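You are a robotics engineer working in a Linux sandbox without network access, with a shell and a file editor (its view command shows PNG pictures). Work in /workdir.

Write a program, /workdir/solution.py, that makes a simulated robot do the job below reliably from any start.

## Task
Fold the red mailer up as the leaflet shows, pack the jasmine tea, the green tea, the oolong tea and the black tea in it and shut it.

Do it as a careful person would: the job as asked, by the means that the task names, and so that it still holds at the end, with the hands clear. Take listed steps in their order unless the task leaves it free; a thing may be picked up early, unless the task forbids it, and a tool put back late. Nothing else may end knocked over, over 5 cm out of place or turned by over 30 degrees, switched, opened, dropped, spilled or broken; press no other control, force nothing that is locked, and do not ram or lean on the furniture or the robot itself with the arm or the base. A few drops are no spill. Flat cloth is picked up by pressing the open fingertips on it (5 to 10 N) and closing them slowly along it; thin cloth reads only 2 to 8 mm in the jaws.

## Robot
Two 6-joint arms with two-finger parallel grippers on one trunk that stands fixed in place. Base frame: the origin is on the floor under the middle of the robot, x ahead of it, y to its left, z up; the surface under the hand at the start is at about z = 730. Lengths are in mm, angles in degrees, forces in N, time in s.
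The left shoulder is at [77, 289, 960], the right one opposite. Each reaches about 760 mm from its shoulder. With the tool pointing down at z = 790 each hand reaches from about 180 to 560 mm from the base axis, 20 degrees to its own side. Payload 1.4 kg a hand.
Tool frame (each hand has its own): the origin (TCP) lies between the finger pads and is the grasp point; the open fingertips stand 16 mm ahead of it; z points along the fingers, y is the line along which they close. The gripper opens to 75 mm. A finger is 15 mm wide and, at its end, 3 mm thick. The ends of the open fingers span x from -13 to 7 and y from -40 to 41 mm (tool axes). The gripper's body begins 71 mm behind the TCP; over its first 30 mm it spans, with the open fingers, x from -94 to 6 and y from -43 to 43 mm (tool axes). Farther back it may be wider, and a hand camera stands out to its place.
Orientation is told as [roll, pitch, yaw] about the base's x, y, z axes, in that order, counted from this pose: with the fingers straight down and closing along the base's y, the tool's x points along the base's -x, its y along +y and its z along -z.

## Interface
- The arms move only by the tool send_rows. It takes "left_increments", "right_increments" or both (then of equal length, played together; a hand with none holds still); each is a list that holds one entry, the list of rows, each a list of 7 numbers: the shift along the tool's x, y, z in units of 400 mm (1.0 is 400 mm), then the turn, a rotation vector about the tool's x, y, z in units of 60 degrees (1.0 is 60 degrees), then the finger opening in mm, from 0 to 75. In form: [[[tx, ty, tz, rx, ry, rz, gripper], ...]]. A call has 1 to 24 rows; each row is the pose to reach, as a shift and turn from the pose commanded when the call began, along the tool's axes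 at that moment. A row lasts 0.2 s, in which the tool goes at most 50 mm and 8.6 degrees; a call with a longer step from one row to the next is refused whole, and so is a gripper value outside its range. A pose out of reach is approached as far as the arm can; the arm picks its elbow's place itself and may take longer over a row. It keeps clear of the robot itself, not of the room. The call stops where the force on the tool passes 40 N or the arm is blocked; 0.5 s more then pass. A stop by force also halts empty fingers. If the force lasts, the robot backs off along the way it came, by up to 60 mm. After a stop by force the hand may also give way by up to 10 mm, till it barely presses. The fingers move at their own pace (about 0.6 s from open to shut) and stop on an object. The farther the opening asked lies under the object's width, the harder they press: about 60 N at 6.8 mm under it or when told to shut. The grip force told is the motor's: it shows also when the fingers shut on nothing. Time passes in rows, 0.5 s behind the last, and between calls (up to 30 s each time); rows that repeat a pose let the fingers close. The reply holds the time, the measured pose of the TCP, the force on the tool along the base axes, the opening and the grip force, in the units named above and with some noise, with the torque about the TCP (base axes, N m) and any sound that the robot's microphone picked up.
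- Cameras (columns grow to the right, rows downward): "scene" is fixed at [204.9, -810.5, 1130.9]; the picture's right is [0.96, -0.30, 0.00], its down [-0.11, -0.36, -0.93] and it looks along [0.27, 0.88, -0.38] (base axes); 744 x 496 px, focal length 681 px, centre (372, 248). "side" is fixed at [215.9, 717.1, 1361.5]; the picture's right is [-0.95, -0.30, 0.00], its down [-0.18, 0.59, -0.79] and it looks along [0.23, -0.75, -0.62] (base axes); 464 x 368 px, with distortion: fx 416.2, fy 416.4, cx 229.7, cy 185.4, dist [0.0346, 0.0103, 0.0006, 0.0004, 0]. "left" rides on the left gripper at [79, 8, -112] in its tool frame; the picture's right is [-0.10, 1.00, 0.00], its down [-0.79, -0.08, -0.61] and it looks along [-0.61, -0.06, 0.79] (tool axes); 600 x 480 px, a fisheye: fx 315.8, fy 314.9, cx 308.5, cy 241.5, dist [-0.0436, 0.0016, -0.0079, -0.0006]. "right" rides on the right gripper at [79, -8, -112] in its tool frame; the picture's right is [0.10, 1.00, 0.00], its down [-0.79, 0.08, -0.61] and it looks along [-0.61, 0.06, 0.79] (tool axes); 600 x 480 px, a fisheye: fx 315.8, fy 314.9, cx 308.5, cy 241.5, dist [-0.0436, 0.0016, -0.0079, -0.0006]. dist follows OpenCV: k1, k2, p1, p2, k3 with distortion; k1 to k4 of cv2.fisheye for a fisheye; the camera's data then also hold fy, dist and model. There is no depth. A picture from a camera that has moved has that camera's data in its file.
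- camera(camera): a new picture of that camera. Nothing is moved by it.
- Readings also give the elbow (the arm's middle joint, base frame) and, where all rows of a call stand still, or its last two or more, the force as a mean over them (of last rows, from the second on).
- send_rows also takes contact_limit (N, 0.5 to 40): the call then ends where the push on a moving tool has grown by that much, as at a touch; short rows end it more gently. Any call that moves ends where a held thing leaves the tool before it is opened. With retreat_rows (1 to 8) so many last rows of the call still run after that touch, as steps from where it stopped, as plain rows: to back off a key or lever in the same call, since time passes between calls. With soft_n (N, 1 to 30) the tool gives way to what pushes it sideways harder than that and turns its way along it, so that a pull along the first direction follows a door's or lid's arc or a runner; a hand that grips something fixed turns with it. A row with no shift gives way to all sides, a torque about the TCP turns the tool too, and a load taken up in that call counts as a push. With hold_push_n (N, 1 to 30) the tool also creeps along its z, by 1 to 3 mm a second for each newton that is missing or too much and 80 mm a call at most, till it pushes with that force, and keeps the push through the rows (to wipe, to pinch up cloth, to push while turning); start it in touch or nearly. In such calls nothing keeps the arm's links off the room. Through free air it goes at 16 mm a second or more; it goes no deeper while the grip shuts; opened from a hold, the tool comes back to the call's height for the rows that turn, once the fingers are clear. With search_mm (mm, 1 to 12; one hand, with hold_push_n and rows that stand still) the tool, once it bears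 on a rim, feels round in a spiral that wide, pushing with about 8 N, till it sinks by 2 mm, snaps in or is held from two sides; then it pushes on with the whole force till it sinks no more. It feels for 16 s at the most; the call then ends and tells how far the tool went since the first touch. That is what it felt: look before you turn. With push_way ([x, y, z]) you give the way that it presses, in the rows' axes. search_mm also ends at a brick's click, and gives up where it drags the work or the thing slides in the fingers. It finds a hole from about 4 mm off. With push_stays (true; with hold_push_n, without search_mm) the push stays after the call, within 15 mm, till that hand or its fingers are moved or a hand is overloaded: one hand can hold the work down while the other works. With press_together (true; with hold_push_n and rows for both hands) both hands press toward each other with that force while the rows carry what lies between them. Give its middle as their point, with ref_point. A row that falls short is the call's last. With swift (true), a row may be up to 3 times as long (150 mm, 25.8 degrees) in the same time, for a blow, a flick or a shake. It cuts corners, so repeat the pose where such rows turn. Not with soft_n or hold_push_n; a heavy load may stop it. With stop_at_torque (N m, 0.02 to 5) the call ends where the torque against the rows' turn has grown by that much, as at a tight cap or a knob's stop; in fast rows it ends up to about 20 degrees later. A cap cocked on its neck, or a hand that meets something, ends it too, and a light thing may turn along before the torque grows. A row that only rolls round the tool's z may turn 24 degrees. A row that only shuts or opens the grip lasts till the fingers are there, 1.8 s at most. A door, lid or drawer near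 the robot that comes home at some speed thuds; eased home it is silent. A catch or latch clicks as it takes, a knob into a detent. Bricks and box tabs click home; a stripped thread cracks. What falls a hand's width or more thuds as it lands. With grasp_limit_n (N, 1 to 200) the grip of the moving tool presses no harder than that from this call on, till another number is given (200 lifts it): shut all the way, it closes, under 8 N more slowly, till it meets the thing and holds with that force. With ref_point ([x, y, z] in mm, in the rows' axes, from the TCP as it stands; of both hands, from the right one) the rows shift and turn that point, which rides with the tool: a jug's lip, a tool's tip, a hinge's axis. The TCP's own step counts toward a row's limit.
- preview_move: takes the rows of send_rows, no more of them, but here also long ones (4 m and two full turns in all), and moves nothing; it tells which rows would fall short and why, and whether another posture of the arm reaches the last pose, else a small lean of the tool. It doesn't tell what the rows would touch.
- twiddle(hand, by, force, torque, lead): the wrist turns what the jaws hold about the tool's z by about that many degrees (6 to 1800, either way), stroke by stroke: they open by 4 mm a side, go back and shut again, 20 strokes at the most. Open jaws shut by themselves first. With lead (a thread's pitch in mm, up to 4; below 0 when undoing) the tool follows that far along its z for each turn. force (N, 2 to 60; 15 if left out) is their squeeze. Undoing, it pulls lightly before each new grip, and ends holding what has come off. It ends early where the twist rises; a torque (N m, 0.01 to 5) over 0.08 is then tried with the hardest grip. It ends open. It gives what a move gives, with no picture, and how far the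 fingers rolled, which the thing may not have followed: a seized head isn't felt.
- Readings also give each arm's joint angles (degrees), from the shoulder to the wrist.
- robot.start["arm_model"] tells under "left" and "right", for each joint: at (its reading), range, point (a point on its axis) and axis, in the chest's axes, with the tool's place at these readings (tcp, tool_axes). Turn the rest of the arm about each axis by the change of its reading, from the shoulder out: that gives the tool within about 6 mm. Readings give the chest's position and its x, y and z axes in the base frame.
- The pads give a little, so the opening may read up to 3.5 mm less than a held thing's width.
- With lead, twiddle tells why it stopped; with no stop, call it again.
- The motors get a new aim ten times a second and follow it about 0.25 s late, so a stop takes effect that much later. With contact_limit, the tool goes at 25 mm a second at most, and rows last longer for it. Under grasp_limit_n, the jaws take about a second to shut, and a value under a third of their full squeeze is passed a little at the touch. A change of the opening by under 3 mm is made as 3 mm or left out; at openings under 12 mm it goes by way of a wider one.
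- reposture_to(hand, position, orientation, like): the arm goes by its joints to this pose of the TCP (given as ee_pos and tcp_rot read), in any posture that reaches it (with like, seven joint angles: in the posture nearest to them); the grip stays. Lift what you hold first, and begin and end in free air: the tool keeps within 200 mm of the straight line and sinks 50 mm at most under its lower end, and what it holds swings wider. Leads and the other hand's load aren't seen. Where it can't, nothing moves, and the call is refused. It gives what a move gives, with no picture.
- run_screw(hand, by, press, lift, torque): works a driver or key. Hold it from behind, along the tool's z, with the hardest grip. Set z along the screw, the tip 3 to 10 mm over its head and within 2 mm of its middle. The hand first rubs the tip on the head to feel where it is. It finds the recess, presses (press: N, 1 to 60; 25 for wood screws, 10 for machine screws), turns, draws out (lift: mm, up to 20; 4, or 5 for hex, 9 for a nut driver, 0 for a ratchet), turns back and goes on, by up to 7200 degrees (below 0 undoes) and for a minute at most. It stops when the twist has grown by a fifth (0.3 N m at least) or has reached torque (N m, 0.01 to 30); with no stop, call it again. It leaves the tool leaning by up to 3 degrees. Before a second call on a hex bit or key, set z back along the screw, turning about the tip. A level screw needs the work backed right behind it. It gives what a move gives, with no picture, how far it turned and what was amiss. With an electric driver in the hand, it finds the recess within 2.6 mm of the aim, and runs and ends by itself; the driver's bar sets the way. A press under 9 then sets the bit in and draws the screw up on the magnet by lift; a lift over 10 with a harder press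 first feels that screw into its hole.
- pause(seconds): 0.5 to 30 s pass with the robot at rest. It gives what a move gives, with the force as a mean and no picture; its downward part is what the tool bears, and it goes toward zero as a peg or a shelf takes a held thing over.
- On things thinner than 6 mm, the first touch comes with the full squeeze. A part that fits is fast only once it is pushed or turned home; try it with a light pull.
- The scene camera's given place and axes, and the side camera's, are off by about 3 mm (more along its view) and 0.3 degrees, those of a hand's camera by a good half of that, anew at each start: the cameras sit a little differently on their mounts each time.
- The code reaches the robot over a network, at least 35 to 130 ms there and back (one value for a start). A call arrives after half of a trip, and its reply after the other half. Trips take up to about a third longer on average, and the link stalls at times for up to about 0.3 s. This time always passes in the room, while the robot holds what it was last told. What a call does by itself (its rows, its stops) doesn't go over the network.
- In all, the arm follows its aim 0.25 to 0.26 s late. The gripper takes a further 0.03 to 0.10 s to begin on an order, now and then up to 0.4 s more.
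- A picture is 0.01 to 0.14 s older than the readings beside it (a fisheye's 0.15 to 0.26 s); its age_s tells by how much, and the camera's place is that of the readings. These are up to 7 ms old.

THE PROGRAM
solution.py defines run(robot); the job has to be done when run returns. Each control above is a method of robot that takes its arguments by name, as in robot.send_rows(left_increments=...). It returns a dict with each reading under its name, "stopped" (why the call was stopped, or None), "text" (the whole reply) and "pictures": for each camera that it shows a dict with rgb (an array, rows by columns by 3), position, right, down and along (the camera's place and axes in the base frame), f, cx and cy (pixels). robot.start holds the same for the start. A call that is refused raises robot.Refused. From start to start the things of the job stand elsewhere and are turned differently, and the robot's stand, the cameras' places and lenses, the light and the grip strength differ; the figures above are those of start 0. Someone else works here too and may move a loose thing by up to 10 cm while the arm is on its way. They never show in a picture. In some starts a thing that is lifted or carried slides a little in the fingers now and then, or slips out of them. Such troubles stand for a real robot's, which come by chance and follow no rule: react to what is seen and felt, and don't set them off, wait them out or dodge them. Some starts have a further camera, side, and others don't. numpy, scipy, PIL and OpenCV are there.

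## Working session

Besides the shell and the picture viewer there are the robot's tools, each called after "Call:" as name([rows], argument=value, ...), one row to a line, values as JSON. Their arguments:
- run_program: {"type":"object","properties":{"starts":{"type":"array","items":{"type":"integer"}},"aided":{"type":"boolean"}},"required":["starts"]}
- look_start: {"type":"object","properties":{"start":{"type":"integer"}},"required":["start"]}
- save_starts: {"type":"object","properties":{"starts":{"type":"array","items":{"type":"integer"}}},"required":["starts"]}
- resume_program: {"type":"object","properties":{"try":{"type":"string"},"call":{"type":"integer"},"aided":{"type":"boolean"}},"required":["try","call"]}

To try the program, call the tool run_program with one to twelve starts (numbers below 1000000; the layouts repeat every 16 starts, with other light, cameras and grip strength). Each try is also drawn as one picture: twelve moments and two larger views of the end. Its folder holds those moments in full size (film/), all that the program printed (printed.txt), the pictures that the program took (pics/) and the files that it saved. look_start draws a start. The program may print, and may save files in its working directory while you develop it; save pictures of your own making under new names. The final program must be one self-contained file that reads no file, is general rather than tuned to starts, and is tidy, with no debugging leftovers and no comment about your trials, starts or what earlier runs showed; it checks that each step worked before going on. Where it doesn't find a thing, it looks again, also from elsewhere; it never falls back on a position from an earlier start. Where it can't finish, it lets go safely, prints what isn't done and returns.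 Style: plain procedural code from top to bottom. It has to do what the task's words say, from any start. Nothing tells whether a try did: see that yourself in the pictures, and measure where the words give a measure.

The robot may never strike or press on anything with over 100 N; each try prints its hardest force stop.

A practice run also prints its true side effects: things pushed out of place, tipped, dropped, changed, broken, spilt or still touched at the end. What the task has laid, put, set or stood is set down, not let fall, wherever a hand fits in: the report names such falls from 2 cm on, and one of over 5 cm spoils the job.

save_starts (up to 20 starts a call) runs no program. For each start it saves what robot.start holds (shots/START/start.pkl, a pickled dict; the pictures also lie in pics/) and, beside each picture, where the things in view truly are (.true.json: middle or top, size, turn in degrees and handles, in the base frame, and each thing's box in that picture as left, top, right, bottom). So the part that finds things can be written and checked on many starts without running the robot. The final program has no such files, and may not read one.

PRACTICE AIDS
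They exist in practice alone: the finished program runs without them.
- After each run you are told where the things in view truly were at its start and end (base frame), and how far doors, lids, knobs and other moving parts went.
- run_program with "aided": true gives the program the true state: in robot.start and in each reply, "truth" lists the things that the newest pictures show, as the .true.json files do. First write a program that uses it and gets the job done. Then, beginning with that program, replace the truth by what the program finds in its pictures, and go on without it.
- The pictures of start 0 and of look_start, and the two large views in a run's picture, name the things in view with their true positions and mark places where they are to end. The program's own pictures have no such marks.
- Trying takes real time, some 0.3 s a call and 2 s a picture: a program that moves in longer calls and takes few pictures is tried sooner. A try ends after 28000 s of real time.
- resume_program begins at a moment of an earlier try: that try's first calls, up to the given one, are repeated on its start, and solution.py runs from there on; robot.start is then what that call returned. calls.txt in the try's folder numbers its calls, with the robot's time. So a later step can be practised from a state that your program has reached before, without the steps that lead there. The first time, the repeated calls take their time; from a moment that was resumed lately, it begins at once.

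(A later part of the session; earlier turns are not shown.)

```bash
cd /workdir; cat src/d_see.py
```

```text
# ---------------------------------------------------------------- seeing

def lens(picture, slope):
    """Distance from the picture's centre, in focal lengths, of a ray at this angle from the axis."""
    k = picture.get('dist')
    if picture.get('model') == 'fisheye':
        t = slope ** 2
        return slope * (1 + t * (k[0] + t * (k[1] + t * (k[2] + t * k[3]))))
    r = np.tan(np.minimum(slope, 1.2))
    return r if k is None else r * (1 + r ** 2 * (k[0] + r ** 2 * (k[1] + r ** 2 * k[4])))


def project(picture, camera, points):
    q = (points - camera[:3, 3]) @ camera[:3, :3]
    r = np.hypot(q[..., 0], q[..., 1]) + 1e-9
    scale = lens(picture, np.minimum(np.arctan2(r, q[..., 2]), 1.5)) / r
    return q[..., :2] * scale[..., None] * [picture['f'], picture.get('fy', picture['f'])] + [picture['cx'], picture['cy']]


def sample(image, pixels, outside=0):
    pixels = np.clip(pixels, -50, 2000).astype(np.float32)
    return cv2.remap(image, pixels[..., 0], pixels[..., 1], cv2.INTER_LINEAR, borderValue=outside)


def in_view(picture, pixels):
    height, width = picture['rgb'].shape[:2]
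    inside = (pixels > 6).all(-1) & (pixels < [width - 7, height - 7]).all(-1)
    return inside & ((norm(pixels - [picture['cx'], picture['cy']], axis=-1) < 290) | (picture.get('model') != 'fisheye'))


def hidden(eye, points, balls, margin):
    """Which of the points the balls hide from the eye."""
    ray = points - eye
    length = norm(ray, axis=1)[:, None]
    centre = balls[:, :3] - eye
    along = ray / length @ centre.T
    near = norm(centre, axis=1)
    size = balls[:, 3] * 1.3 + margin + near * .02
    return ((near > size + 25) & (along > 0) & (along < length + balls[:, 3]) & (near ** 2 - along ** 2 < size ** 2)).any(1)


def snap(name, picture=None):
    """A picture with its camera's true pose, its redness, and the balls of the arms that may hide things."""
    picture = picture or call('camera', camera=name)['pictures'][name]
    rgb = picture['rgb'].astype(np.float32)
    red, green = rgb[..., 0], rgb[..., 1]
    camera = tool(name) @ s.arm[name].mount if name in HANDS else s.fixed[name]
    return SimpleNamespace(name=name, picture=picture, camera=camera, rgb=rgb, strength=red - 1.2 * green,
                           red=np.clip(((red - green) / (red + green + 8) - .2) / .22, 0, 1),
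                           balls=np.vstack([part(h) for h in HANDS for part in (balls_now, upper_arm)]))


def runs(eye, rays, folds, panels):
    """How far each ray runs (in lengths of itself) till it meets each of these panels; all in the mailer's frame."""
    origin = (eye - folds[panels, None, :3, 3]) @ folds[panels, :3, :3]
    way = rays @ folds[panels, :3, :3]
    run = (1 - origin[..., 2]) / np.where(np.abs(way[..., 2]) < 1e-9, 1e-9, way[..., 2])
    i, j = (np.clip(origin[..., k] + way[..., k] * run + 450.5, 0, 899).astype(int) for k in (0, 1))
    return np.where((LABEL[i, j] == panels[:, None]) & (run > 0), run, np.inf)


def cast(eye, rays, folds):
    return runs(eye, rays, folds, np.arange(len(folds))).min(0)


def fan(view, box, radius):
    """Rays of a view, some 6 mm apart at the mailer: their origin, direction, redness and colour."""
    picture, eye = view.picture, view.camera[:3, 3]
    middle = apply(box, [20, 0, 50]) - eye
    step = int(np.clip(6.5 * picture['f'] / norm(middle), 3, 9))
    rows, columns = (i[step // 2::step, step // 2::step].ravel() for i in np.indices(view.red.shape))
    offset = (np.c_[columns, rows] - [picture['cx'], picture['cy']]) / [picture['f'], picture.get('fy', picture['f'])]
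    off, slopes = norm(offset, axis=1) + 1e-9, np.linspace(0, 1.2, 60)
    slope = np.interp(off, lens(picture, slopes), slopes)
    rays = np.c_[offset * (np.sin(slope) / off)[:, None], np.cos(slope)] @ view.camera[:3, :3].T
    red = view.red[rows, columns]
    keep = in_view(picture, np.c_[columns, rows]) & (norm(np.cross(rays, middle), axis=1) < radius)
    keep[keep] = (red[keep] > .8) | ~hidden(eye, eye + rays[keep] * (norm(middle) + 100), view.balls, 2)
    colour = np.log(cv2.GaussianBlur(view.rgb, (0, 0), 1)[rows, columns, 0] + 12)
    return np.c_[np.tile(eye, (len(rays), 1)), rays, red, colour][keep]


def scan_mailer(views, box, angles, unsure, span):
    """A coarse search far and wide for the place and crease angles that make the panels cover the red, each in an even shade."""
    fans = [fan(v, box, 290 + span) for v in views]
    data = np.vstack(fans)
    red, shade, every = data[:, 6], data[:, 7], np.arange(len(NAMES))
    source = np.repeat(np.arange(len(views)) * len(NAMES), [len(f) for f in fans])

    def cost(panel, depth):
        on = np.isfinite(depth)
        group, weight, here = (source + panel)[on], red[on], shade[on]
        trust = weight
        for _ in range(2):
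            mean = np.bincount(group, trust * here) / (np.bincount(group, trust) + 1e-9)
            odd = 1 - np.exp(-((here - mean[group]) / .16) ** 2)
            trust = weight * (1.02 - odd)
        return red[~on].sum() + (1 - weight + .5 * weight * odd).sum()

    def hits(place, folds, panels):
        run = runs(apply(inv(place), data[:, :3]), data[:, 3:6] @ place[:3, :3], folds, panels)
        return panels[run.argmin(0)], run.min(0)

    def best_place(starts, steps):
        folds = folded(bent)

        def placed(M):
            return cost(*hits(M, folds, every)) + min(60, np.sum(np.divide(apart(box, M), (5, 2)) ** 2) * 3), M

        least, place = min(map(placed, starts), key=lambda pair: pair[0])
        for step in steps:
            moves = [rigid(g * step * d) for d in (X, Y) for g in (-1, 1)] + [rigid(0, turn(Z, g * step / 3)) for g in (-1, 1)]
            for _ in range(8):
                value, M = min((placed(place @ move) for move in moves), key=lambda pair: pair[0])
                if value >= least:
                    break
                least, place = value, M
        return place

    bent, shifts = dict(angles), np.arange(-span, span + 1, 40)
    place = best_place([box @ rigid([x, y, 0], turn(Z, yaw)) for x in shifts for y in shifts for yaw in shifts[::3] / 5], (24, 12, 4))
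    for name in [*sorted(unsure, key=unsure.get, reverse=True), *(n for n in unsure if unsure[n] > 3)]:
        moving = np.array([k for k, n in enumerate(NAMES) if name in lineage(n)])
        panel, depth = hits(place, folded(bent), np.setdiff1d(every, moving))
        sizes = (4, 8, 13, *range(20, 200, 9)) if unsure[name] > 3 else range(14, 200, 12)
        low, high = -50 if 'ear' in name else -30 if 'wing' in name else -8, 150 if 'inner' in name else 106
        changes = np.array([0] + [g * k for k in sizes for g in (-1, 1) if low < angles.get(name, 0) + g * k < high])
        costs = []
        for change in changes:
            own, near = hits(place, folded({**bent, name: angles.get(name, 0) + change}), moving)
            costs.append(cost(np.where(near < depth, own, panel), np.minimum(near, depth)))
        best = np.argmin(costs + np.minimum((changes / unsure[name]) ** 2 * 2, 120 / unsure[name]))
        bent[name] = angles.get(name, 0) + changes[best]
    return best_place([place], (12, 4)), bent


def rim_in(folds, panel, points):
    return np.einsum('nij,nj->ni', folds[panel, :3, :3], points) + folds[panel, :3, 3]


def visible_rims(view, camera, box, folds):
    """The rim points that this view should show, as outlines against the background or as cut edges before other card."""
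    local = inv(box) @ camera
    eye, axes = local[:3, 3], folds[RIM_PANEL, :3, :3]
    place = rim_in(folds, RIM_PANEL, RIM_POINT)
    ray = place - eye
    depth = norm(ray, axis=1)[:, None]
    outward = np.einsum('nij,nj->ni', axes, RIM_NORMAL)
    across = np.cross(ray, np.cross(outward, axes[:, :, 2]))
    across /= norm(across, axis=1)[:, None] + 1e-9
    across *= np.where((across * outward).sum(1) < 0, -1, 1)[:, None] * depth / view.picture['f']
    facing = -(ray * axes[:, :, 2]).sum(1) / depth[:, 0]
    behind = np.minimum(cast(eye, ray + 4 * across, folds), cast(eye, ray + 8 * across, folds))
    seen = (cast(eye, ray, folds) > 1 - 3 / depth[:, 0]) & in_view(view.picture, project(view.picture, local, place))
    seen &= ~hidden(camera[:3, 3], apply(box, place), view.balls, 2)
    outline = seen & np.isinf(behind) & np.isfinite(cast(eye, ray - 4 * across, folds))
    ridge = seen & ~outline & RIM_CUT & (behind > 1 + 8 / depth[:, 0]) & (-(ray * outward).sum(1) > .4 * depth[:, 0])
    ridge &= depth[:, 0] < 1.1 * view.picture['f']
    k = np.flatnonzero(outline | ridge)
    points = RIM_POINT[k] + (np.sign(facing[k]) * outline[k])[:, None] * Z
    pixels = project(view.picture, local, rim_in(folds, RIM_PANEL[k], points))
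    along = project(view.picture, local, place[k] + np.cross(outward, axes[:, :, 2])[k]) - project(view.picture, local, place[k])
    normal = along[:, ::-1] * [1, -1] / (norm(along, axis=1)[:, None] + 1e-9)
    normal *= np.sign(((project(view.picture, local, place[k] + across[k]) - project(view.picture, local, place[k])) * normal).sum(1))[:, None]
    return SimpleNamespace(panel=RIM_PANEL[k], points=points, pixels=pixels, normal=normal, ridge=ridge[k],
                           spacing=np.minimum(1, norm(along, axis=1)))


def match_rims(view, rims, reach):
    """Search up to reach pixels across each rim for where it really is."""
    steps = np.arange(-reach - 3, reach + 3.1, .5)
    across = rims.pixels[:, None] + rims.normal[:, None] * steps[None, :, None]
    red, strength = sample(view.red, across), sample(view.strength, across)
    inside, outside = strength[:, :-12], strength[:, 12:]
    drop = (strength[:, 4:-8] - strength[:, 8:-4]) / (np.abs(inside) + 10) * red[:, :-12] * (1 - np.minimum(red[:, 10:-2], red[:, 12:]))
    dip = (np.minimum(inside, outside) - strength[:, 6:-6]) / (np.abs(inside + outside) / 2 + 10) * red[:, :-12] * red[:, 12:]
    score = np.where(rims.ridge[:, None], dip, drop)
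    best = (score * np.exp(-.5 * (steps[6:-6] / reach) ** 2)).argmax(1)
    rows = np.arange(len(best))
    near = np.clip(best[:, None] + np.arange(-2, 3), 0, score.shape[1] - 1)
    weight = np.maximum(score[rows[:, None], near], 0) ** 2 + 1e-9
    rims.found = score[rows, best] > .14
    rims.target = rims.pixels + rims.normal * ((steps[6:-6][near] * weight).sum(1) / weight.sum(1))[:, None]


def fit_mailer(views, box, angles, place_sd, angle_sd, camera_sd, reaches):
    """Fit the mailer's place, the named crease angles and a small error of each camera to the rims in the pictures."""
    names = list(angle_sd)
    sd = np.r_[place_sd, [angle_sd[n] for n in names], np.tile(np.repeat(camera_sd, 3) * np.repeat([1, np.pi / 180], 3), len(views))]
    shared = 3 + len(names)

    def state(x):
        x = x * sd
        return (rigid([x[0], x[1], 0]) @ box @ rigid([0, 0, 0], turn(Z, x[2])),
                {**angles, **{n: angles.get(n, 0) + d for n, d in zip(names, x[3:])}},
                [v.camera @ twist(x[shared + 6 * i:shared + 6 * i + 6]) for i, v in enumerate(views)])

    def misses(x):
        place, bent, cameras = state(x)
        folds = folded(bent)
        return np.concatenate([((project(v.picture, inv(place) @ c, rim_in(folds, r.panel, r.points)) - r.target) * r.normal).sum(1)
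                               for v, c, r in zip(views, cameras, rims)])

    x = np.zeros(len(sd))
    for reach in reaches:
        place, bent, cameras = state(x)
        rims = [visible_rims(v, c, place, folded(bent)) for v, c in zip(views, cameras)]
        scale = np.concatenate([np.full(len(r.panel), reach if v.name in HANDS else max(3, reach / 2)) for v, r in zip(views, rims)])
        if len(scale) < 10:
            return SimpleNamespace(box=box, angles=angles, cameras=cameras, quality=0, count=0, cov=np.diag(sd ** 2), sd=angle_sd, agree={})
        for v, r in zip(views, rims):
            r.found, r.target = np.zeros(0, bool), np.zeros((0, 2))
            if len(r.panel):
                match_rims(v, r, reach if v.name in HANDS else max(3, reach // 2))
        found, spacing, panel = (np.concatenate([getattr(r, key) for r in rims]) for key in ('found', 'spacing', 'panel'))
        e = misses(x)
        J = np.stack([(misses(x + d) - e) / 1e-3 for d in np.eye(len(x)) * 1e-3], 1)
        change = np.zeros(len(x))
        for _ in range(6):
            left = e + J @ change
            weight = found * spacing / ((scale / 3) ** 2 + left ** 2) / 2
            H = J.T @ (J * weight[:, None]) + np.eye(len(x))
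            change = -np.linalg.solve(H, J.T @ (weight * e) + x)
        x = x + change
    place, bent, cameras = state(x)
    good = found & (np.abs(misses(x)) < 2)
    cov = inv(H) * np.outer(sd, sd)
    return SimpleNamespace(box=place, angles=bent, cameras=cameras, quality=good.mean(), count=good.sum(), cov=cov,
                           sd={n: cov[3 + i, 3 + i] ** .5 for i, n in enumerate(names)},
                           agree={n: (good[panel == k].sum(), (panel == k).sum()) for k, n in enumerate(NAMES)})


def top_view(view, image, corner, shape, step):
    """An image of a view laid out on a level grid that begins at corner; NaN where the view does not show it."""
    grid = corner + step * np.stack([*np.indices(shape), np.zeros(shape)], -1)
    pixels = project(view.picture, view.camera, grid)
    out = sample(image, pixels)
    coarse = grid[::3, ::3]
    covered = hidden(view.camera[:3, 3], coarse.reshape(-1, 3), view.balls, 4).reshape(coarse.shape[:2])
    out[~in_view(view.picture, pixels) | covered.repeat(3, 0).repeat(3, 1)[:shape[0], :shape[1]]] = np.nan
    return out


def find_blank(views):
    """The place of the flat blank that explains most of the red in the views, and the share of it that is seen."""
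    votes = np.array([top_view(v, v.red * 2 - 1, (0, -720, s.table), (240, 360), 4) for v in views])
    votes = (np.nansum(votes, 0) / np.maximum(1, np.isfinite(votes).sum(0))).astype(np.float32)
    shape = (LABEL < 255) - .7 * ((LABEL == 255) & (FAR.min(0) < 24))
    best = (-1, None)
    for angle in range(0, 360, 4):
        offsets = np.stack(np.meshgrid(*[np.arange(-80, 81.) * 4] * 2, indexing='ij'), -1) @ turn(Z, angle)[:2, :2]
        i = np.clip(offsets + 450.5, 0, 899).astype(int)
        score = cv2.filter2D(votes, -1, shape[i[..., 0], i[..., 1]].astype(np.float32), borderType=cv2.BORDER_CONSTANT)[45:165]
        row, column = np.unravel_index(score.argmax(), score.shape)
        if score.max() > best[0]:
            best = (score.max(), on_table((row + 45) * 4, column * 4 - 720, angle))
    return best[1], best[0] * 16 / np.abs(shape).sum()


def tint(rgb):
    """Red and blue against green, and brightness, as logarithms."""
    r, g, b = np.moveaxis(np.log(rgb + 6), -1, 0)
    return np.stack([r - g, b - g, g], -1)


def tea_likeness(view, name):
    """For each pixel, how much it looks like the top of that tea, how much like the table, and 1.
    The black tea is told from a deep shadow by its light print."""
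    rgb = cv2.GaussianBlur(view.rgb, (0, 0), .8)
    plain = colour = tint(rgb)
    wood = top_view(view, colour, (250, -320, s.table), (55, 100), 8).reshape(-1, 3)
    wood = wood[(wood[:, 0] - wood[:, 1] > .2) & (wood[:, 0] > 0) & (wood[:, 0] < .45) & (wood[:, 2] > 3.9)]
    wood = np.median(wood, 0) if len(wood) > 30 else (.17, -.31, 4.8)

    def like(image, mean, spread):
        return np.exp(-.5 * (((np.maximum(image - wood, -1.3) - mean) / spread) ** 2).sum(-1))

    printed = 1
    if name == 'black tea':
        size = int(5 * view.picture['f'] / (view.camera[2, 3] - s.table)) + 1
        plain = tint(cv2.morphologyEx(rgb, cv2.MORPH_OPEN, np.ones((size, size))))
        printed = np.clip(cv2.GaussianBlur(colour[..., 2] - plain[..., 2], (0, 0), size * .6) / .06, .15, 1)
    tea = like(plain, *TEA_TINT[name])
    ground = np.minimum(1, 2 * like(colour, (.03, -.04, -.15), (.06, .09, .55)))
    return np.dstack([printed * tea / (tea + like(plain, *TABLE_TINT) + .04), ground, np.ones_like(tea)]).astype(np.float32)


def match_tea(name, views, middle, span, step, yaws):
    """The best place for a tea within span of middle (a point under it), and how well it fits there, from 0 to 1:
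    its top is to look like the tea, and a ring round it like something else, outside the box like the table."""
    pad, half = int(90 / step), np.array(span) // step
    corner = middle + [*(-(pad + half) * step), TEA[2]]
    maps = [cv2.split(np.nan_to_num(top_view(v, tea_likeness(v, name), corner, 2 * (pad + half) + 1, step))) for v in views]
    best = (-9, None)
    for yaw in yaws:
        outline = (TEA[:2] / 2 * [(1, 1), (-1, 1), (-1, -1), (1, -1)]) @ turn(Z, yaw)[:2, :2].T
        sums = 0
        for view, (tea, ground, seen) in zip(views, maps):
            toward = view.camera[:3, 3] - middle
            top, whole = np.zeros((2, 2 * pad + 1, 2 * pad + 1), np.uint8)
            for mask, points in ((top, outline), (whole, np.vstack([outline, outline + toward[:2] * TEA[2] / toward[2]]))):
                cv2.fillConvexPoly(mask, cv2.convexHull(np.int32((points[:, ::-1] / step + pad) * 16)), 1, shift=4)
            ring = (cv2.distanceTransform(1 - whole, cv2.DIST_L2, 3) * step < 13) & (whole == 0)
            sums = sums + np.array([cv2.matchTemplate(image, np.float32(mask / mask.sum()), cv2.TM_CCORR)
                                    for image, mask in ((tea, top), (seen, top), (tea, ring), (ground, ring), (seen, ring))])
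        on_top, top_seen, in_ring, ground, ring_seen = sums
        score = on_top / (top_seen + .15) - in_ring / (ring_seen + .05)
        if not in_box(rigid(middle)):
            score *= np.minimum(1, .3 + 1.1 * ground / (ring_seen + .1))
        i = np.unravel_index(score.argmax(), score.shape)
        if score[i] > best[0]:
            best = (score[i], rigid(middle + step * np.array([*(i - half), 0]), turn(Z, yaw)))
    return best[1], best[0]


def find_tea(name, views, middle, span):
    place, _ = match_tea(name, views, np.array(middle, float), span, 4, range(0, 180, 15))
    return match_tea(name, views, place[:3, 3], (12, 12), 1, heading(place) + np.arange(-16, 17, 2))


def sight(name):
    """Measure where a camera is over the flat blank, for the calibration."""
    view = snap(name)
    known = sum(seen[0] == name for seen in s.sightings) > 1 or name not in HANDS
    fit = fit_mailer([view], s.box, {}, (.01, .01, .01), {}, (10, 4), (16, 10, 6, 4, 3) if known else (44, 36, 28, 20, 14, 10, 6, 4, 3))
    if fit.quality < .7 or fit.count < 70:
        return False
    noise = np.diag(np.repeat([.6, .003], 3) ** 2) + fit.cov[3:, 3:]
    s.sightings.append((name, s.arm[name].q if name in HANDS else camera_pose(view.picture), inv(s.box) @ fit.cameras[0],
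                        inv(np.linalg.cholesky(noise))))
    return True


def calibrate():
    """Joint offsets, base and camera mount of each arm, the fixed cameras and the blank's place, from all sightings."""
    sd = np.r_[[.035] * 6, [2] * 3, [.007] * 3, [1.5] * 3, [.003] * 3]

    def model(h, x):
        a, x = s.arm[h], x * sd
        foot = rigid(a.read.points[0])
        return corrected(a.read, x[:6], foot @ twist(x[6:12]) @ inv(foot)), a.told_mount @ twist(x[12:])

    def place(x):
        return rigid(x[36:39]) @ s.box @ rigid([0, 0, 0], turn(Z, x[39]))

    def errors(x):
        models = {L: model(L, x[:18]), R: model(R, x[18:36])}
        out = [x[:36], x[36:] / 20]
        for name, where, seen, whiten in s.sightings:
            told = forward(models[name][0], where)[0] @ models[name][1] if name in HANDS else where
            D = inv(place(x) @ seen) @ told
            e = np.r_[D[:3, 3], rotvec(D)]
            out.append(whiten @ e if name in HANDS else e / [4, 4, 8, .007, .007, .007])
        return np.concatenate(out)

    x = least_squares(errors, np.zeros(40), loss='soft_l1', f_scale=2, ftol=1e-4).x
    s.box = place(x)
    s.table = s.box[2, 3]
    for h, part in zip(HANDS, (x[:18], x[18:36])):
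        a = s.arm[h]
        a.true, a.mount = model(h, part)
        a.aim = forward(a.true, a.aim_q)[0]
    for name, _, seen, _ in s.sightings:
        if name not in HANDS:
            s.fixed[name] = s.box @ seen
    return np.abs(errors(x)[40:]).max()
```

```bash
cd /workdir; cat src/e_job.py; cat src/g_run.py; cat dev.py
```

```text
# ---------------------------------------------------------------- basic moves

def bend(name):
    return s.angles.get(name, 0)


def aimed(h, azimuth, tilt, spin):
    """An attitude given for the left hand, mirrored for the right."""
    return pointing(SIDE[h] * azimuth, tilt, SIDE[h] * spin)


def park(h):
    travel(h, rigid([330, SIDE[h] * 230, 1010], turn(Y, -25) @ turn(X, -SIDE[h] * 10) @ DOWN))


def grip(h, force):
    """Shut the jaws with that force, wait till they stand still, and tell their opening."""
    go(h, s.arm[h].aim, gap=[0], hold=2, grasp_limit_n=force)
    for _ in range(5):
        before = opening(h)
        call('pause', seconds=.5)
        if before - opening(h) < .5:
            break
    return opening(h)


def estimate(views, box, angles, unsure, loose):
    """The mailer's place and creases that fit the views: sought near box and, if that fits badly, far and wide."""
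    fits = []
    for span in (0, 120):
        place, bent = scan_mailer(views, box, angles, {n: unsure.get(n, 3) for n in loose}, span)
        fine = {n: min(unsure.get(n, 5), 5) for n in loose if n in unsure or bent[n] != angles.get(n, 0)}
        fits.append(fit_mailer(views, place, bent, (4, 4, 2), fine, (1, .3), (8, 6, 4, 3)))
        if fits[-1].quality > .72:
            break
    return max(fits, key=lambda fit: fit.quality - .05 * (fit is not fits[0]))


def loose_creases():
    fast = {f'{h} {n}' for h in s.latched for n in ('outer', 'inner', 'front ear', 'back ear')} | {'left top', 'right top'}
    fast |= {n for a in s.arm.values() if a.holds and a.holds[0] in PANELS for n in lineage(a.holds[0]) if 'inner' in n or 'outer' in n}
    return [n for n in NAMES[1:] if n not in fast and (len(s.latched) < 2 or n not in ('front', 'back'))]


def survey(hands, unsure=None, views=()):
    """Look, and bring the mailer's place and its creases up to date; unsure tells by how much a crease may be off."""
    fit = estimate([*views, *map(snap, (*s.fixed, *hands))], s.box, s.angles, unsure or {}, loose_creases())
    if fit.quality < .4:
        raise Trouble('the mailer does not look as it should')
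    fit.moved = max(np.divide(apart(s.box, fit.box), (12, 5))) > 1
    s.box, s.angles = fit.box, fit.angles
    for h, a in s.arm.items():
        if a.holds and a.holds[0] in PANELS and apart(s.box @ carried(a.holds[0], s.angles) @ a.holds[1], a.aim)[0] > 18:
            raise Trouble(f'the mailer has slid in the {h} hand')
    return fit


def approach(h, pose, gap, unsure=None):
    """Travel to a pose given in the mailer's frame, and look from there whether the mailer is still where it was."""
    for _ in range(3):
        travel(h, s.box @ pose, gap, hold=3)
        if not survey([h], unsure).moved:
            return
    raise Trouble('the mailer does not keep its place')


def local(M):
    return inv(s.box) @ M


def require(name, least):
    if bend(name) < least:
        raise Trouble(f'the crease of the {name} stands at only {bend(name):.0f} degrees')


def lever_pose(foot, inward, rot, roll, gap, up=0):
    """The hand with its inner fingertip on foot, rolled about that tip so that the outer finger rises."""
    side = np.sign((rot @ DOWN)[:, 1] @ inward)
    return at(np.array([*foot[:2], 2 + up]), turn(np.cross(Z, inward), roll) @ rot, (5, side * gap / 2, 16))


def wrench(h, name, foot, width, rot, rolls):
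    """Crease a flat flap with one hand: a fingertip pins the card at foot and the other finger lifts the flap's edge.
    Where that finger slips over the edge, it is dipped lower at the next stroke."""
    inward = -np.array([*PANELS[name][2], 0.])
    side = np.sign((rot @ DOWN)[:, 1] @ inward)
    foot, shift, dip, strokes = np.array([*foot, 0.]), np.zeros(3), -1.8, list(rolls)

    def pose(roll, gap, up=0):
        return lever_pose(foot + shift, inward, rot, roll, gap, up)

    approach(h, local(pose(-10, 72, 55)), 72)
    go(h, pose(0, 72, 25), hold=2)
    while strokes and dip > -7:
        for _ in range(3):
            go(h, pose(dip, 72, -1), step=8, gap=[72])
            go(h, pose(dip, 72), force=-Z * 10.3 / max(norm(rot[:2, 2]), .515), lever=(2, side * 28, 16), hold=2)
            miss = (tip(h, (5, side * 36, 16)) - foot) * [1, 1, 0]
            if abs(miss @ inward) < 3 and norm(miss) < 9:
                break
            shift -= miss * .8
            go(h, pose(0, 72, 6), force=[np.zeros(3)])
        roll = strokes[0] / 2
        path = [pose(dip, width)] * 8 + [pose(k, width) for k in np.linspace(dip, roll, int(roll / 6) + 2)[1:]]
        follow(h, path, [0], lever=(4, side * 29, 16), hold=0, grasp_limit_n=8)
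        gap = opening(h)
        if gap > .55 * width:
            roll = strokes.pop(0)
            go(h, pose(roll, gap), lever=(5, side * gap / 2, 16), hold=0)
        else:
            dip -= 1.5
        trace('top', h, (5, side * (opening(h) / 2 + 1), 16))
        go(h, pose(roll, 72, 3), gap=[72], force=np.zeros(3), hold=2)
        shift -= miss * .8
        go(h, pose(0, 72, 6), hold=0)
    go(h, pose(-10, 72, 55), hold=2)
    s.angles[name] = .6 * rolls[-1]
    survey([h], {name: 15})
    require(name, .5 * rolls[-1])


def sprung(most):
    """Where a crease comes to rest after it has been bent that far."""
    return max(0, .58 * (most - 15))


def arc(name, along, radius, keys, point=TIP):
    """Tool poses that lead a point of the tool along a panel's outer face as it turns; keys are (angle, attitude)."""
    _, p, d, _ = PANELS[name]
    spot = np.array([*p, -1.]) + np.array([*d, 0]) * radius + np.abs([d[1], d[0], 0]) * along
    poses, forces = [], []
    for (a, A), (b, B) in zip(keys, keys[1:]):
        count = int(max(abs(b - a) / 11, np.degrees(norm(rotvec(A.T @ B))) / 6)) + 1
        for t in np.arange(len(poses) > 0, count + 1) / count:
            angle = a + (b - a) * t
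            C = carried(name, {**s.angles, name: angle})
            spring = max(0, angle - max(bend(name), sprung(max(k for k, _ in keys) if b < a else angle)))
            poses.append(at(apply(C, spot), A @ unrotvec(rotvec(A.T @ B) * t), point))
            forces.append(s.box[:3, :3] @ C[:3, 2] * CREASE[name.split()[-1]] * (spring + min(spring, 15)) / radius)
    return poses, forces


def push(h, poses, forces, point=TIP, hold=0):
    """Lead a point of the tool along poses with these forces, while a hand that holds the mailer braces against them."""
    plans, other = {h: plan(h, poses, forces=forces, lever=point, hold=hold)}, s.arm[OTHER[h]]
    if other.holds:
        pushes = [(apply(M, point), force * [1, 1, 0]) for M, force in zip(poses, forces)]
        plans[OTHER[h]] = plan(OTHER[h], [other.aim] * len(poses), hold=hold, against=pushes)
    play(plans)


def lead(h, poses, forces, point=TIP):
    """Push along poses, and every few rows shift the path by what the finger has lagged. Tells the last shift."""
    shift = np.zeros(3)
    for rows in np.array_split(np.arange(len(poses)), (len(poses) + 2) // 3) + [[-1]]:
        push(h, [rigid(shift) @ poses[i] for i in rows], [forces[i] for i in rows], point, hold=1)
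        lag = apply(poses[rows[-1]], point) - apply(tool(h), point)
        shift += .8 * lag
        shift *= min(1, 20 / norm(shift))
    return shift


def overfold(h, name, along, radius, keys, point=TIP):
    """Push a panel over with a fingertip, far enough for its crease to stay upright, and let it come back."""
    poses, forces = arc(name, along, radius, keys, point)
    top = int(np.argmax(norm(forces, axis=1))) + 1
    shift = lead(h, poses[:top], forces[:top], point)
    trace('over', h, point)
    push(h, [rigid(shift * k) @ M for k, M in zip(np.linspace(.7, 0, len(poses) - top), poses[top:])], forces[top:], point)
    s.angles[name] = max(bend(name), sprung(max(k for k, _ in keys)))


def sweep(h, name, along, radius, table):
    """Bring the shut fingers behind a flap from its free edge and overfold it; the table holds (angle, *attitude)."""
    angles, attitudes = zip(*[(row[0], aimed(h, *row[1:])) for row in table])
    start = max(angles[0], min(bend(name), 80) - 20)
    k = max(1, np.searchsorted(angles[:np.argmax(angles)], start + 1))
    first = between(rigid(0, attitudes[k - 1]), rigid(0, attitudes[k]), (start - angles[k - 1]) / (angles[k] - angles[k - 1]))
    keys = [(start, first[:3, :3]), *zip(angles[k:], attitudes[k:])]
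    travel(h, backed(arc(name, along, 62, keys)[0][0], 10, 10), 0)
    go(h, *(arc(name, along, r, keys)[0][0] for r in (62, radius)), step=12)
    overfold(h, name, along, radius, keys)
    go(h, backed(s.arm[h].aim, 55, 10), force=np.zeros(3), hold=2)


def fold(h, name, along, radius, table, enough):
    """Sweep a flap over till its crease is seen to stay at enough degrees."""
    parent = PANELS[name][0]
    for _ in range(3):
        if bend(name) < enough:
            sweep(h, name, along, radius, table)
            if 'ear' in name and bend(name) > 70 and not s.latched:
                s.angles[parent] -= 12
            survey([h], {name: 10, parent: 8 if 'ear' in name else 4})
    require(name, enough - 6)


def mixed(first, last, t):
    return {n: first.get(n, 0) * (1 - t) + last.get(n, first.get(n, 0)) * t for n in {**first, **last}}


def clear_of_table(M, gap, height=8):
    """The tool pose M, lifted so far that the open hand keeps that height above the table."""
    balls = hand_balls(gap)
    return backed(M, up=max(0, s.table + height - (apply(M, balls[:, :3])[:, 2] - balls[:, 3]).min()))


def take(h, name, G, angles=None, way=None, gap=30, force=40, unsure=None):
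    """Bring the open jaws round a panel, along the fingers or from the given way, and grip it with its creases at angles."""
    def poses():
        M = s.box @ carried(name, {**s.angles, **(angles or {})}) @ G
        inside = clear_of_table(M, gap)
        return M, inside, backed(inside, 40) if way is None else rigid(s.box[:3, :3] @ way) @ inside

    approach(h, local(backed(poses()[2], up=15)), gap, unsure)
    M, inside, outside = poses()
    go(h, backed(outside, up=3), inside, step=10, hold=2)
    grip(h, force)
    go(h, M, hold=1)
    trace('took', h)
    if not .7 < opening(h) < 12:
        raise Trouble(f'the {h} hand has missed the {name}')
    s.angles.update(angles or {})
    s.arm[h].holds = name, G


def held_path(h, angles, box, count):
    name, G = s.arm[h].holds
    return [between(s.box, box, t) @ carried(name, mixed(s.angles, angles, t)) @ G for t in np.arange(1, count + 1) / count]


def swing(hands, angles, box=None, hold=1, down=0):
    """Bend creases to these angles, and slide the mailer to box, by the panels that the hands hold."""
    box = s.box if box is None else box
    count = int(max(sum(abs(v - bend(n)) for n, v in angles.items()) / 7, *np.divide(apart(s.box, box), (20, 4)))) + 1
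    play({h: plan(h, held_path(h, angles, box, count), forces=[-Z * down], hold=hold, lever=(0, 0, 0)) for h in hands})
    s.box = box
    s.angles.update(angles)
    trace('swung', hands[0])


def anchor(h, force=9):
    """Press the side that the hand holds down on the table."""
    go(h, s.arm[h].aim, force=-Z * force, lever=(2, 0, 42), hold=2)


def regrip(h, G, force):
    """Loosen the jaws, push them deeper onto the panel, turn them about their tips to the grasp G and grip again."""
    a = s.arm[h]
    name, a.holds = a.holds[0], None
    last = s.box @ carried(name, s.angles) @ G @ rigid(TIP)
    first = rigid(last[:3, 3], a.aim[:3, :3])
    go(h, a.aim, gap=[14], hold=0)
    go(h, first @ inv(rigid(TIP)), step=8, hold=0)
    follow(h, [between(first, last, t) @ inv(rigid(TIP)) for t in np.arange(1, 9) / 8])
    if grip(h, force) < .7:
        raise Trouble(f'the {h} hand has lost the {name}')
    trace('regripped', h)
    a.holds = name, G


def let_go(h, gap=30, back=45, up=10):
    """Stop pushing, open the jaws and draw them back."""
    a = s.arm[h]
    a.holds = None
    if a.force.any():
        go(h, a.aim, force=np.zeros(3), hold=1)
    go(h, a.aim, gap=[gap], hold=0)
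    go(h, backed(a.aim, back, up), step=15, hold=1)


def trace(*what):
    pass


# ---------------------------------------------------------------- the job

def put_down(h):
    """Set the tea that a hand holds on a free spot of the table."""
    name, level = s.arm[h].holds
    spots = [on_table(x, SIDE[h] * y, 0) for x in (380, 440, 500) for y in (200, 260)]
    spot = min(spots, key=lambda M: crowding(name, M) + max(0, 190 - norm(local(M)[:2, 3])))
    M = max((spot @ rigid(0, turn(Z, yaw)) @ level for yaw in (90, -90)), key=lambda P: ease(h, [P], 56))
    travel(h, backed(M, 10, 40))
    go(h, M, step=5, hold=2)


def stand_clear():
    """Stop pushing, set down or let go what the hands hold, and draw them back."""
    for h in HANDS:
        rest(h)
    for h, a in s.arm.items():
        if a.holds and a.holds[0] in TEA_TINT and opening(h) > 30:
            put_down(h)
        a.holds = None
        for back, up in ((55, 20), (20, 55), (0, 70)) if tool(h)[2, 3] < s.table + 240 else ():
            with suppress(Trouble):
                let_go(h, min(75, max(36, opening(h) + 12)), back, up)
                break
    for h in HANDS:
        park(h)


def look_round():
    """Survey the mailer from several sides, with every loose crease in doubt."""
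    views = []
    for h in HANDS:
        if h not in s.latched and bend(h + ' top') > 20:
            s.angles.update({h + ' outer': 60, h + ' top': 45, h + ' inner': 75})
        for position, rot in (([400, SIDE[h] * 210, 930], attitude(h, 0, 20, 35)), ([320, SIDE[h] * 90, 930], attitude(h, 20, 5))):
            travel(h, rigid(position, rot @ DOWN), 75, hold=3)
            views.append(snap(h))
        park(h)
    survey((), {name: 12 for name in loose_creases()}, views)


def persist(step, *arguments):
    """Do a step; where it goes wrong, let go, look afresh and take it up again from what is seen."""
    for tries_left in (3, 2, 1, 0):
        try:
            if tries_left < 3:
                stand_clear()
                if s.calibrated:
                    look_round()
            return step(*arguments)
        except Trouble as trouble:
            if not tries_left:
                raise
            trace(f'TROUBLE {trouble}')


def curl_sides():
    for side in (s.first, OTHER[s.first]):
        if side not in s.curled or max(np.divide(apart(s.box, station(40, 6, s.work_x)), (40, 15))) > 1:
            curl_side(side)


STEPS = [('find the mailer', find_and_calibrate), ('make room', make_room), ('crease the sides', curl_sides),
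         ('raise the back wall', raise_back), ('raise the front wall', raise_front),
         ('fold the left ears', left_ears), ('fold the right ears', right_ears),
         ('roll in the left wall', left_wall), ('roll in the right wall', right_wall),
         *((f'pack the {name}', pack, name) for name in TEA_TINT),
         ('fold the flaps of the lid', fold_flaps), ('fold the last wing', fold_last_wing), ('shut the lid', shut, L)]


def run(robot):
    begin(robot)
    for k, (_, *step) in enumerate(STEPS):
        try:
            persist(*step)
        except Trouble as trouble:
            print(f'Stopped because {trouble}. Not done: ' + ', '.join(title for title, *_ in STEPS[k:]) + '.')
            with suppress(Trouble):
                stand_clear()
            return
    print('The mailer is folded, packed and shut.')
"development helpers: checkpoints, truth, dry runs"
import pickle,sys,os,time,traceback
import core,builtins
from core import *
LOUD=False
def print(*a,**k):
    if LOUD or s.dry: return builtins.print(*a,**k)
    with open('log.txt','a') as f: builtins.print(*a,**k,file=f)
np.set_printoptions(precision=1,suppress=True,linewidth=200)
s.n=0; s.truth={}; s.dry=False; s.verbose=False
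SHORT={'front wall':'front','back wall':'back','tuck flap':'tuck'}
def short(n):
    n=n[len('red mailer '):]
    return SHORT.get(n,n.replace(' wall top',' top').replace(' wall','').replace('lid wing','wing'))
def take_truth(r):
    for t in r.get('truth') or []: s.truth[t['name']]=t; t['call']=s.n
_call=core.call
def call(name,**kw):
    if s.dry: return None
    s.n+=1
    try: r=_call(name,**kw)
    except Trouble: raise
    take_truth(r)
    if name=='send_rows' and 'told' in s.__dict__:
        for h,q in s.told.items():
            d=np.degrees(q-s.arm[h].motors)
            if np.abs(d).max()>12 or r['stopped'] and 'blocked' in r['stopped']: print('  off',s.n,h,d,r[h+'_wrist_force'],list(kw)[1:])
    if name!='camera':
        for l in r['text'].split('\n'):
            if not (l.startswith(('left_','right_','clock','chest','stops so far')) or 'allow a turn' in l): print('  !',s.n,l)
    return r
core.call=call
_send=core.send
def send(plans,**kw):
    for h,rows in plans.items():
        if rows[-1].force.any():
            b=arm_balls(s.arm[h].read,rows[-1].told,rows[-1].gap); m=(np.hypot(np.maximum(b[:,0]-170,0),np.maximum(b[:,2]-850,0))-b[:,3]).min()
            if m<8: print('  near stand',s.n,h,'%.0f'%m)
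    s.told={h:rows[-1].told for h,rows in plans.items()}; return _send(plans,**kw)
core.send=send
def save(name):
    if s.dry: return
    pickle.dump({k:v for k,v in s.__dict__.items() if k not in('robot','reply','dry','verbose')},open(name+'.pkl','wb'))
def load(robot,f):
    s.missed=[]; s.__dict__.update(pickle.load(open(f,'rb'))); s.robot=robot; s.reply=robot.start
def true_angles(): return {short(n):t['now'] for n,t in s.truth.items() if 'now' in t}
def true_box():
    m=s.truth['red mailer']; return on_table(*m['centre'][:2],m['yaw']+90)
def true_teas(): return {n:rigid([*t['centre'][:2],t['centre'][2]-10],turn(Z,t['yaw'])) for n,t in s.truth.items() if n.endswith(' tea')}
def state(tag=''):
    if s.dry or 'red mailer' not in s.truth: return print(tag)
    m=s.truth.get('red mailer')
    if m: print(tag,'T',*np.int32(m['centre'][:2]),int(wrap(m['yaw']+90)),m.get('tilt') or '',' '.join('%s%s%d'%(''.join(w[0] for w in short(n).split()) if ' ' in short(n) else short(n),'=' if t['call']==s.n else '~',round(t['now'])) for n,t in s.truth.items() if abs(t.get('now',0))>1 and (t['call']==s.n or s.__dict__.get('stale')) and not any(k in n for k in s.__dict__.get('mute',()))))
def look(tag,*cams):
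    for c in cams or ('scene',): call('camera',camera=c)
    state(tag)
def show(tag,h,point=TIP):
    if s.dry: return
    a=s.arm[h]; M=inv(s.box)@tool(h); A=inv(s.box)@a.aim; t=np.r_[point,1]
    print(tag,h[0],'tip',M[:3]@t,'err',(M-A)[:3]@t,np.degrees(rotvec(M[:3,:3]@A[:3,:3].T)).round(),'F',s.reply[h+'_wrist_force'],'g',s.reply[h+'_finger_gap'],end=' '); state()
def guarded(main):
    def run(robot):
        try: main(robot)
        except Trouble as e: print('ERR',e,[(f.name,f.lineno) for f in traceback.extract_tb(sys.exc_info()[2])][1:]); look('end',L,R,'scene')
    return run
def make_dry():
    s.dry=True
    def send(plans,**kw):
        for h,rows in plans.items():
            a=s.arm[h]; worst={}; m=99; other=balls_now(OTHER[h]); F=folded(s.angles); j3=999
            for r in rows:
                m=min(m,spare(a,r.told)); j3=min(j3,np.degrees(r.q[2]))
                b=arm_balls(a.true,r.q,r.gap)
                for k,v in room(b[b[:,3]>4],other,F).items(): worst[k]=min(worst.get(k,999),v)
            a.q=a.motors=r.q; a.gap=r.gap
            st=[f for f in traceback.extract_stack() if f.name not in('send','follow','go','travel','play')][-2:]
            bad={k:round(v) for k,v in worst.items() if v<{'table':2,'mailer':-4}.get(k,12)}
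            if m<8 or j3<48 or bad or s.verbose: print('   ',*[f'{f.name}:{f.lineno}' for f in st],h,'marg %.0f'%m,np.degrees(r.q).round(),bad)
    core.send=send
    def rest(h,lift=0):
        a=s.arm[h]; a.command=forward(a.read,a.motors)[0]; a.aim,a.aim_q,a.force,a.way=tool(h),a.q,np.zeros(3),np.zeros(6)
    core.rest=rest; globals()['rest']=rest
    s.dry_gap=True

def trace(tag,h=None,point=TIP):
    if s.dry: return
    if h: print(tag,h[0],tip(h,point),'g',s.reply[h+'_finger_gap'],s.reply[h+'_gripper_force'],'F',s.reply[h+'_wrist_force'],end=' ')
    if tag.startswith('TROUBLE'): tag+=' '+str([(f.name,f.lineno) for f in traceback.extract_tb(sys.exc_info()[2])][1:]); builtins.print(s.n,tag[:150])
    state('' if h else tag)
core.trace=trace
_est=core.estimate
def ab(n): return ''.join(w[0] for w in n.split()) if ' ' in n else n
def estimate(views,box,angles,unsure,loose):
    t0=time.process_time(); fit=_est(views,box,angles,unsure,loose)
    T=true_angles(); fresh={short(n) for n,t in s.truth.items() if 'now' in t and t['call']>s.n-len(views)}
    tb=true_box() if 'red mailer' in s.truth else fit.box
    if s.__dict__.get('keep',1): pickle.dump(dict(views=[(v.name,{**v.picture,'rgb':int(v.picture['rgb'].sum())},v.camera,v.balls) for v in views],box=box,angles=dict(angles),sd=unsure,loose=loose,T=T,fresh=fresh,tbox=tb,table=s.table),open('sv%03d.pkl'%s.n,'wb'))
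    D=inv(tb)@fit.box
    print('  sv',s.n,'off',D[:2,3].round(),'%.1f'%heading(D),'moved %.0f %.0f'%apart(box,fit.box),'q %.2f'%fit.quality,'%.0fs'%(time.process_time()-t0),' '.join('%s %.0f/%.0f%s'%(ab(n),fit.angles.get(n,0),T.get(n,np.nan),'' if n in fresh else '?') for n in loose if n in unsure or fit.angles.get(n,0)!=angles.get(n,0) or n in fresh and abs(T[n]-fit.angles.get(n,0))>12))
    return fit
core.estimate=estimate
_persist=core.persist
def persist(step,*a):
    save('c%d'%s.n); print('##',step.__name__,*a,'call',s.n,'t',s.reply.get('clock'),'real %.0f'%(time.time()-T0)); _persist(step,*a)
core.persist=persist
T0=time.time()
def steps(robot,names,start=None):
    if start: load(robot,start)
    else: begin(robot)
    for i,n in enumerate(names):
        print('##',n,'call',s.n,'t',s.reply.get('clock')); exec(n,core.__dict__); save('c%d'%s.n)
def whole(robot,start=None,first=None):
    "the whole job, or from a checkpoint and the step of that name on"
    if start:
        core.begin=lambda r: load(r,start); core.STEPS[:]=core.STEPS[[x[1].__name__+''.join(x[2:3]) for x in core.STEPS].index(first):]
    try: core.run(robot)
    except Exception: print(traceback.format_exc()); builtins.print(traceback.format_exc()[-400:])
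    look('END',L,R); print('real %.0f'%(time.time()-T0),'clock',s.reply['clock'],'calls',s.n)
def part(robot,first,last=None,run=None):
    "resume: the checkpoint of this start whose clock matches, from step first to step last"
    import glob,re
    k=os.getcwd().split('start')[-1].split('/')[0]; found=None
    for f in sorted(glob.glob('/workdir/runs/%s_start%s*/log.txt'%(run or '*',k)))[-12:]:
        for m in re.finditer(r'## (\w+) ?([a-z ]*?) call (\d+) t ([\d.]+)',open(f).read()):
            if m[1]+m[2]==first and abs(float(m[4])-robot.start['clock'])<1.5 and os.path.exists(os.path.dirname(f)+'/c%s.pkl'%m[3]) and not found: found=os.path.dirname(f)+'/c%s.pkl'%m[3]
    builtins.print('from',found)
    names=[x[1].__name__+''.join(x[2:3]) for x in core.STEPS]
    if last: core.STEPS[:]=core.STEPS[:names.index(last)+1]
    whole(robot,found,first)
    if last: save('c%d'%(s.n))
```

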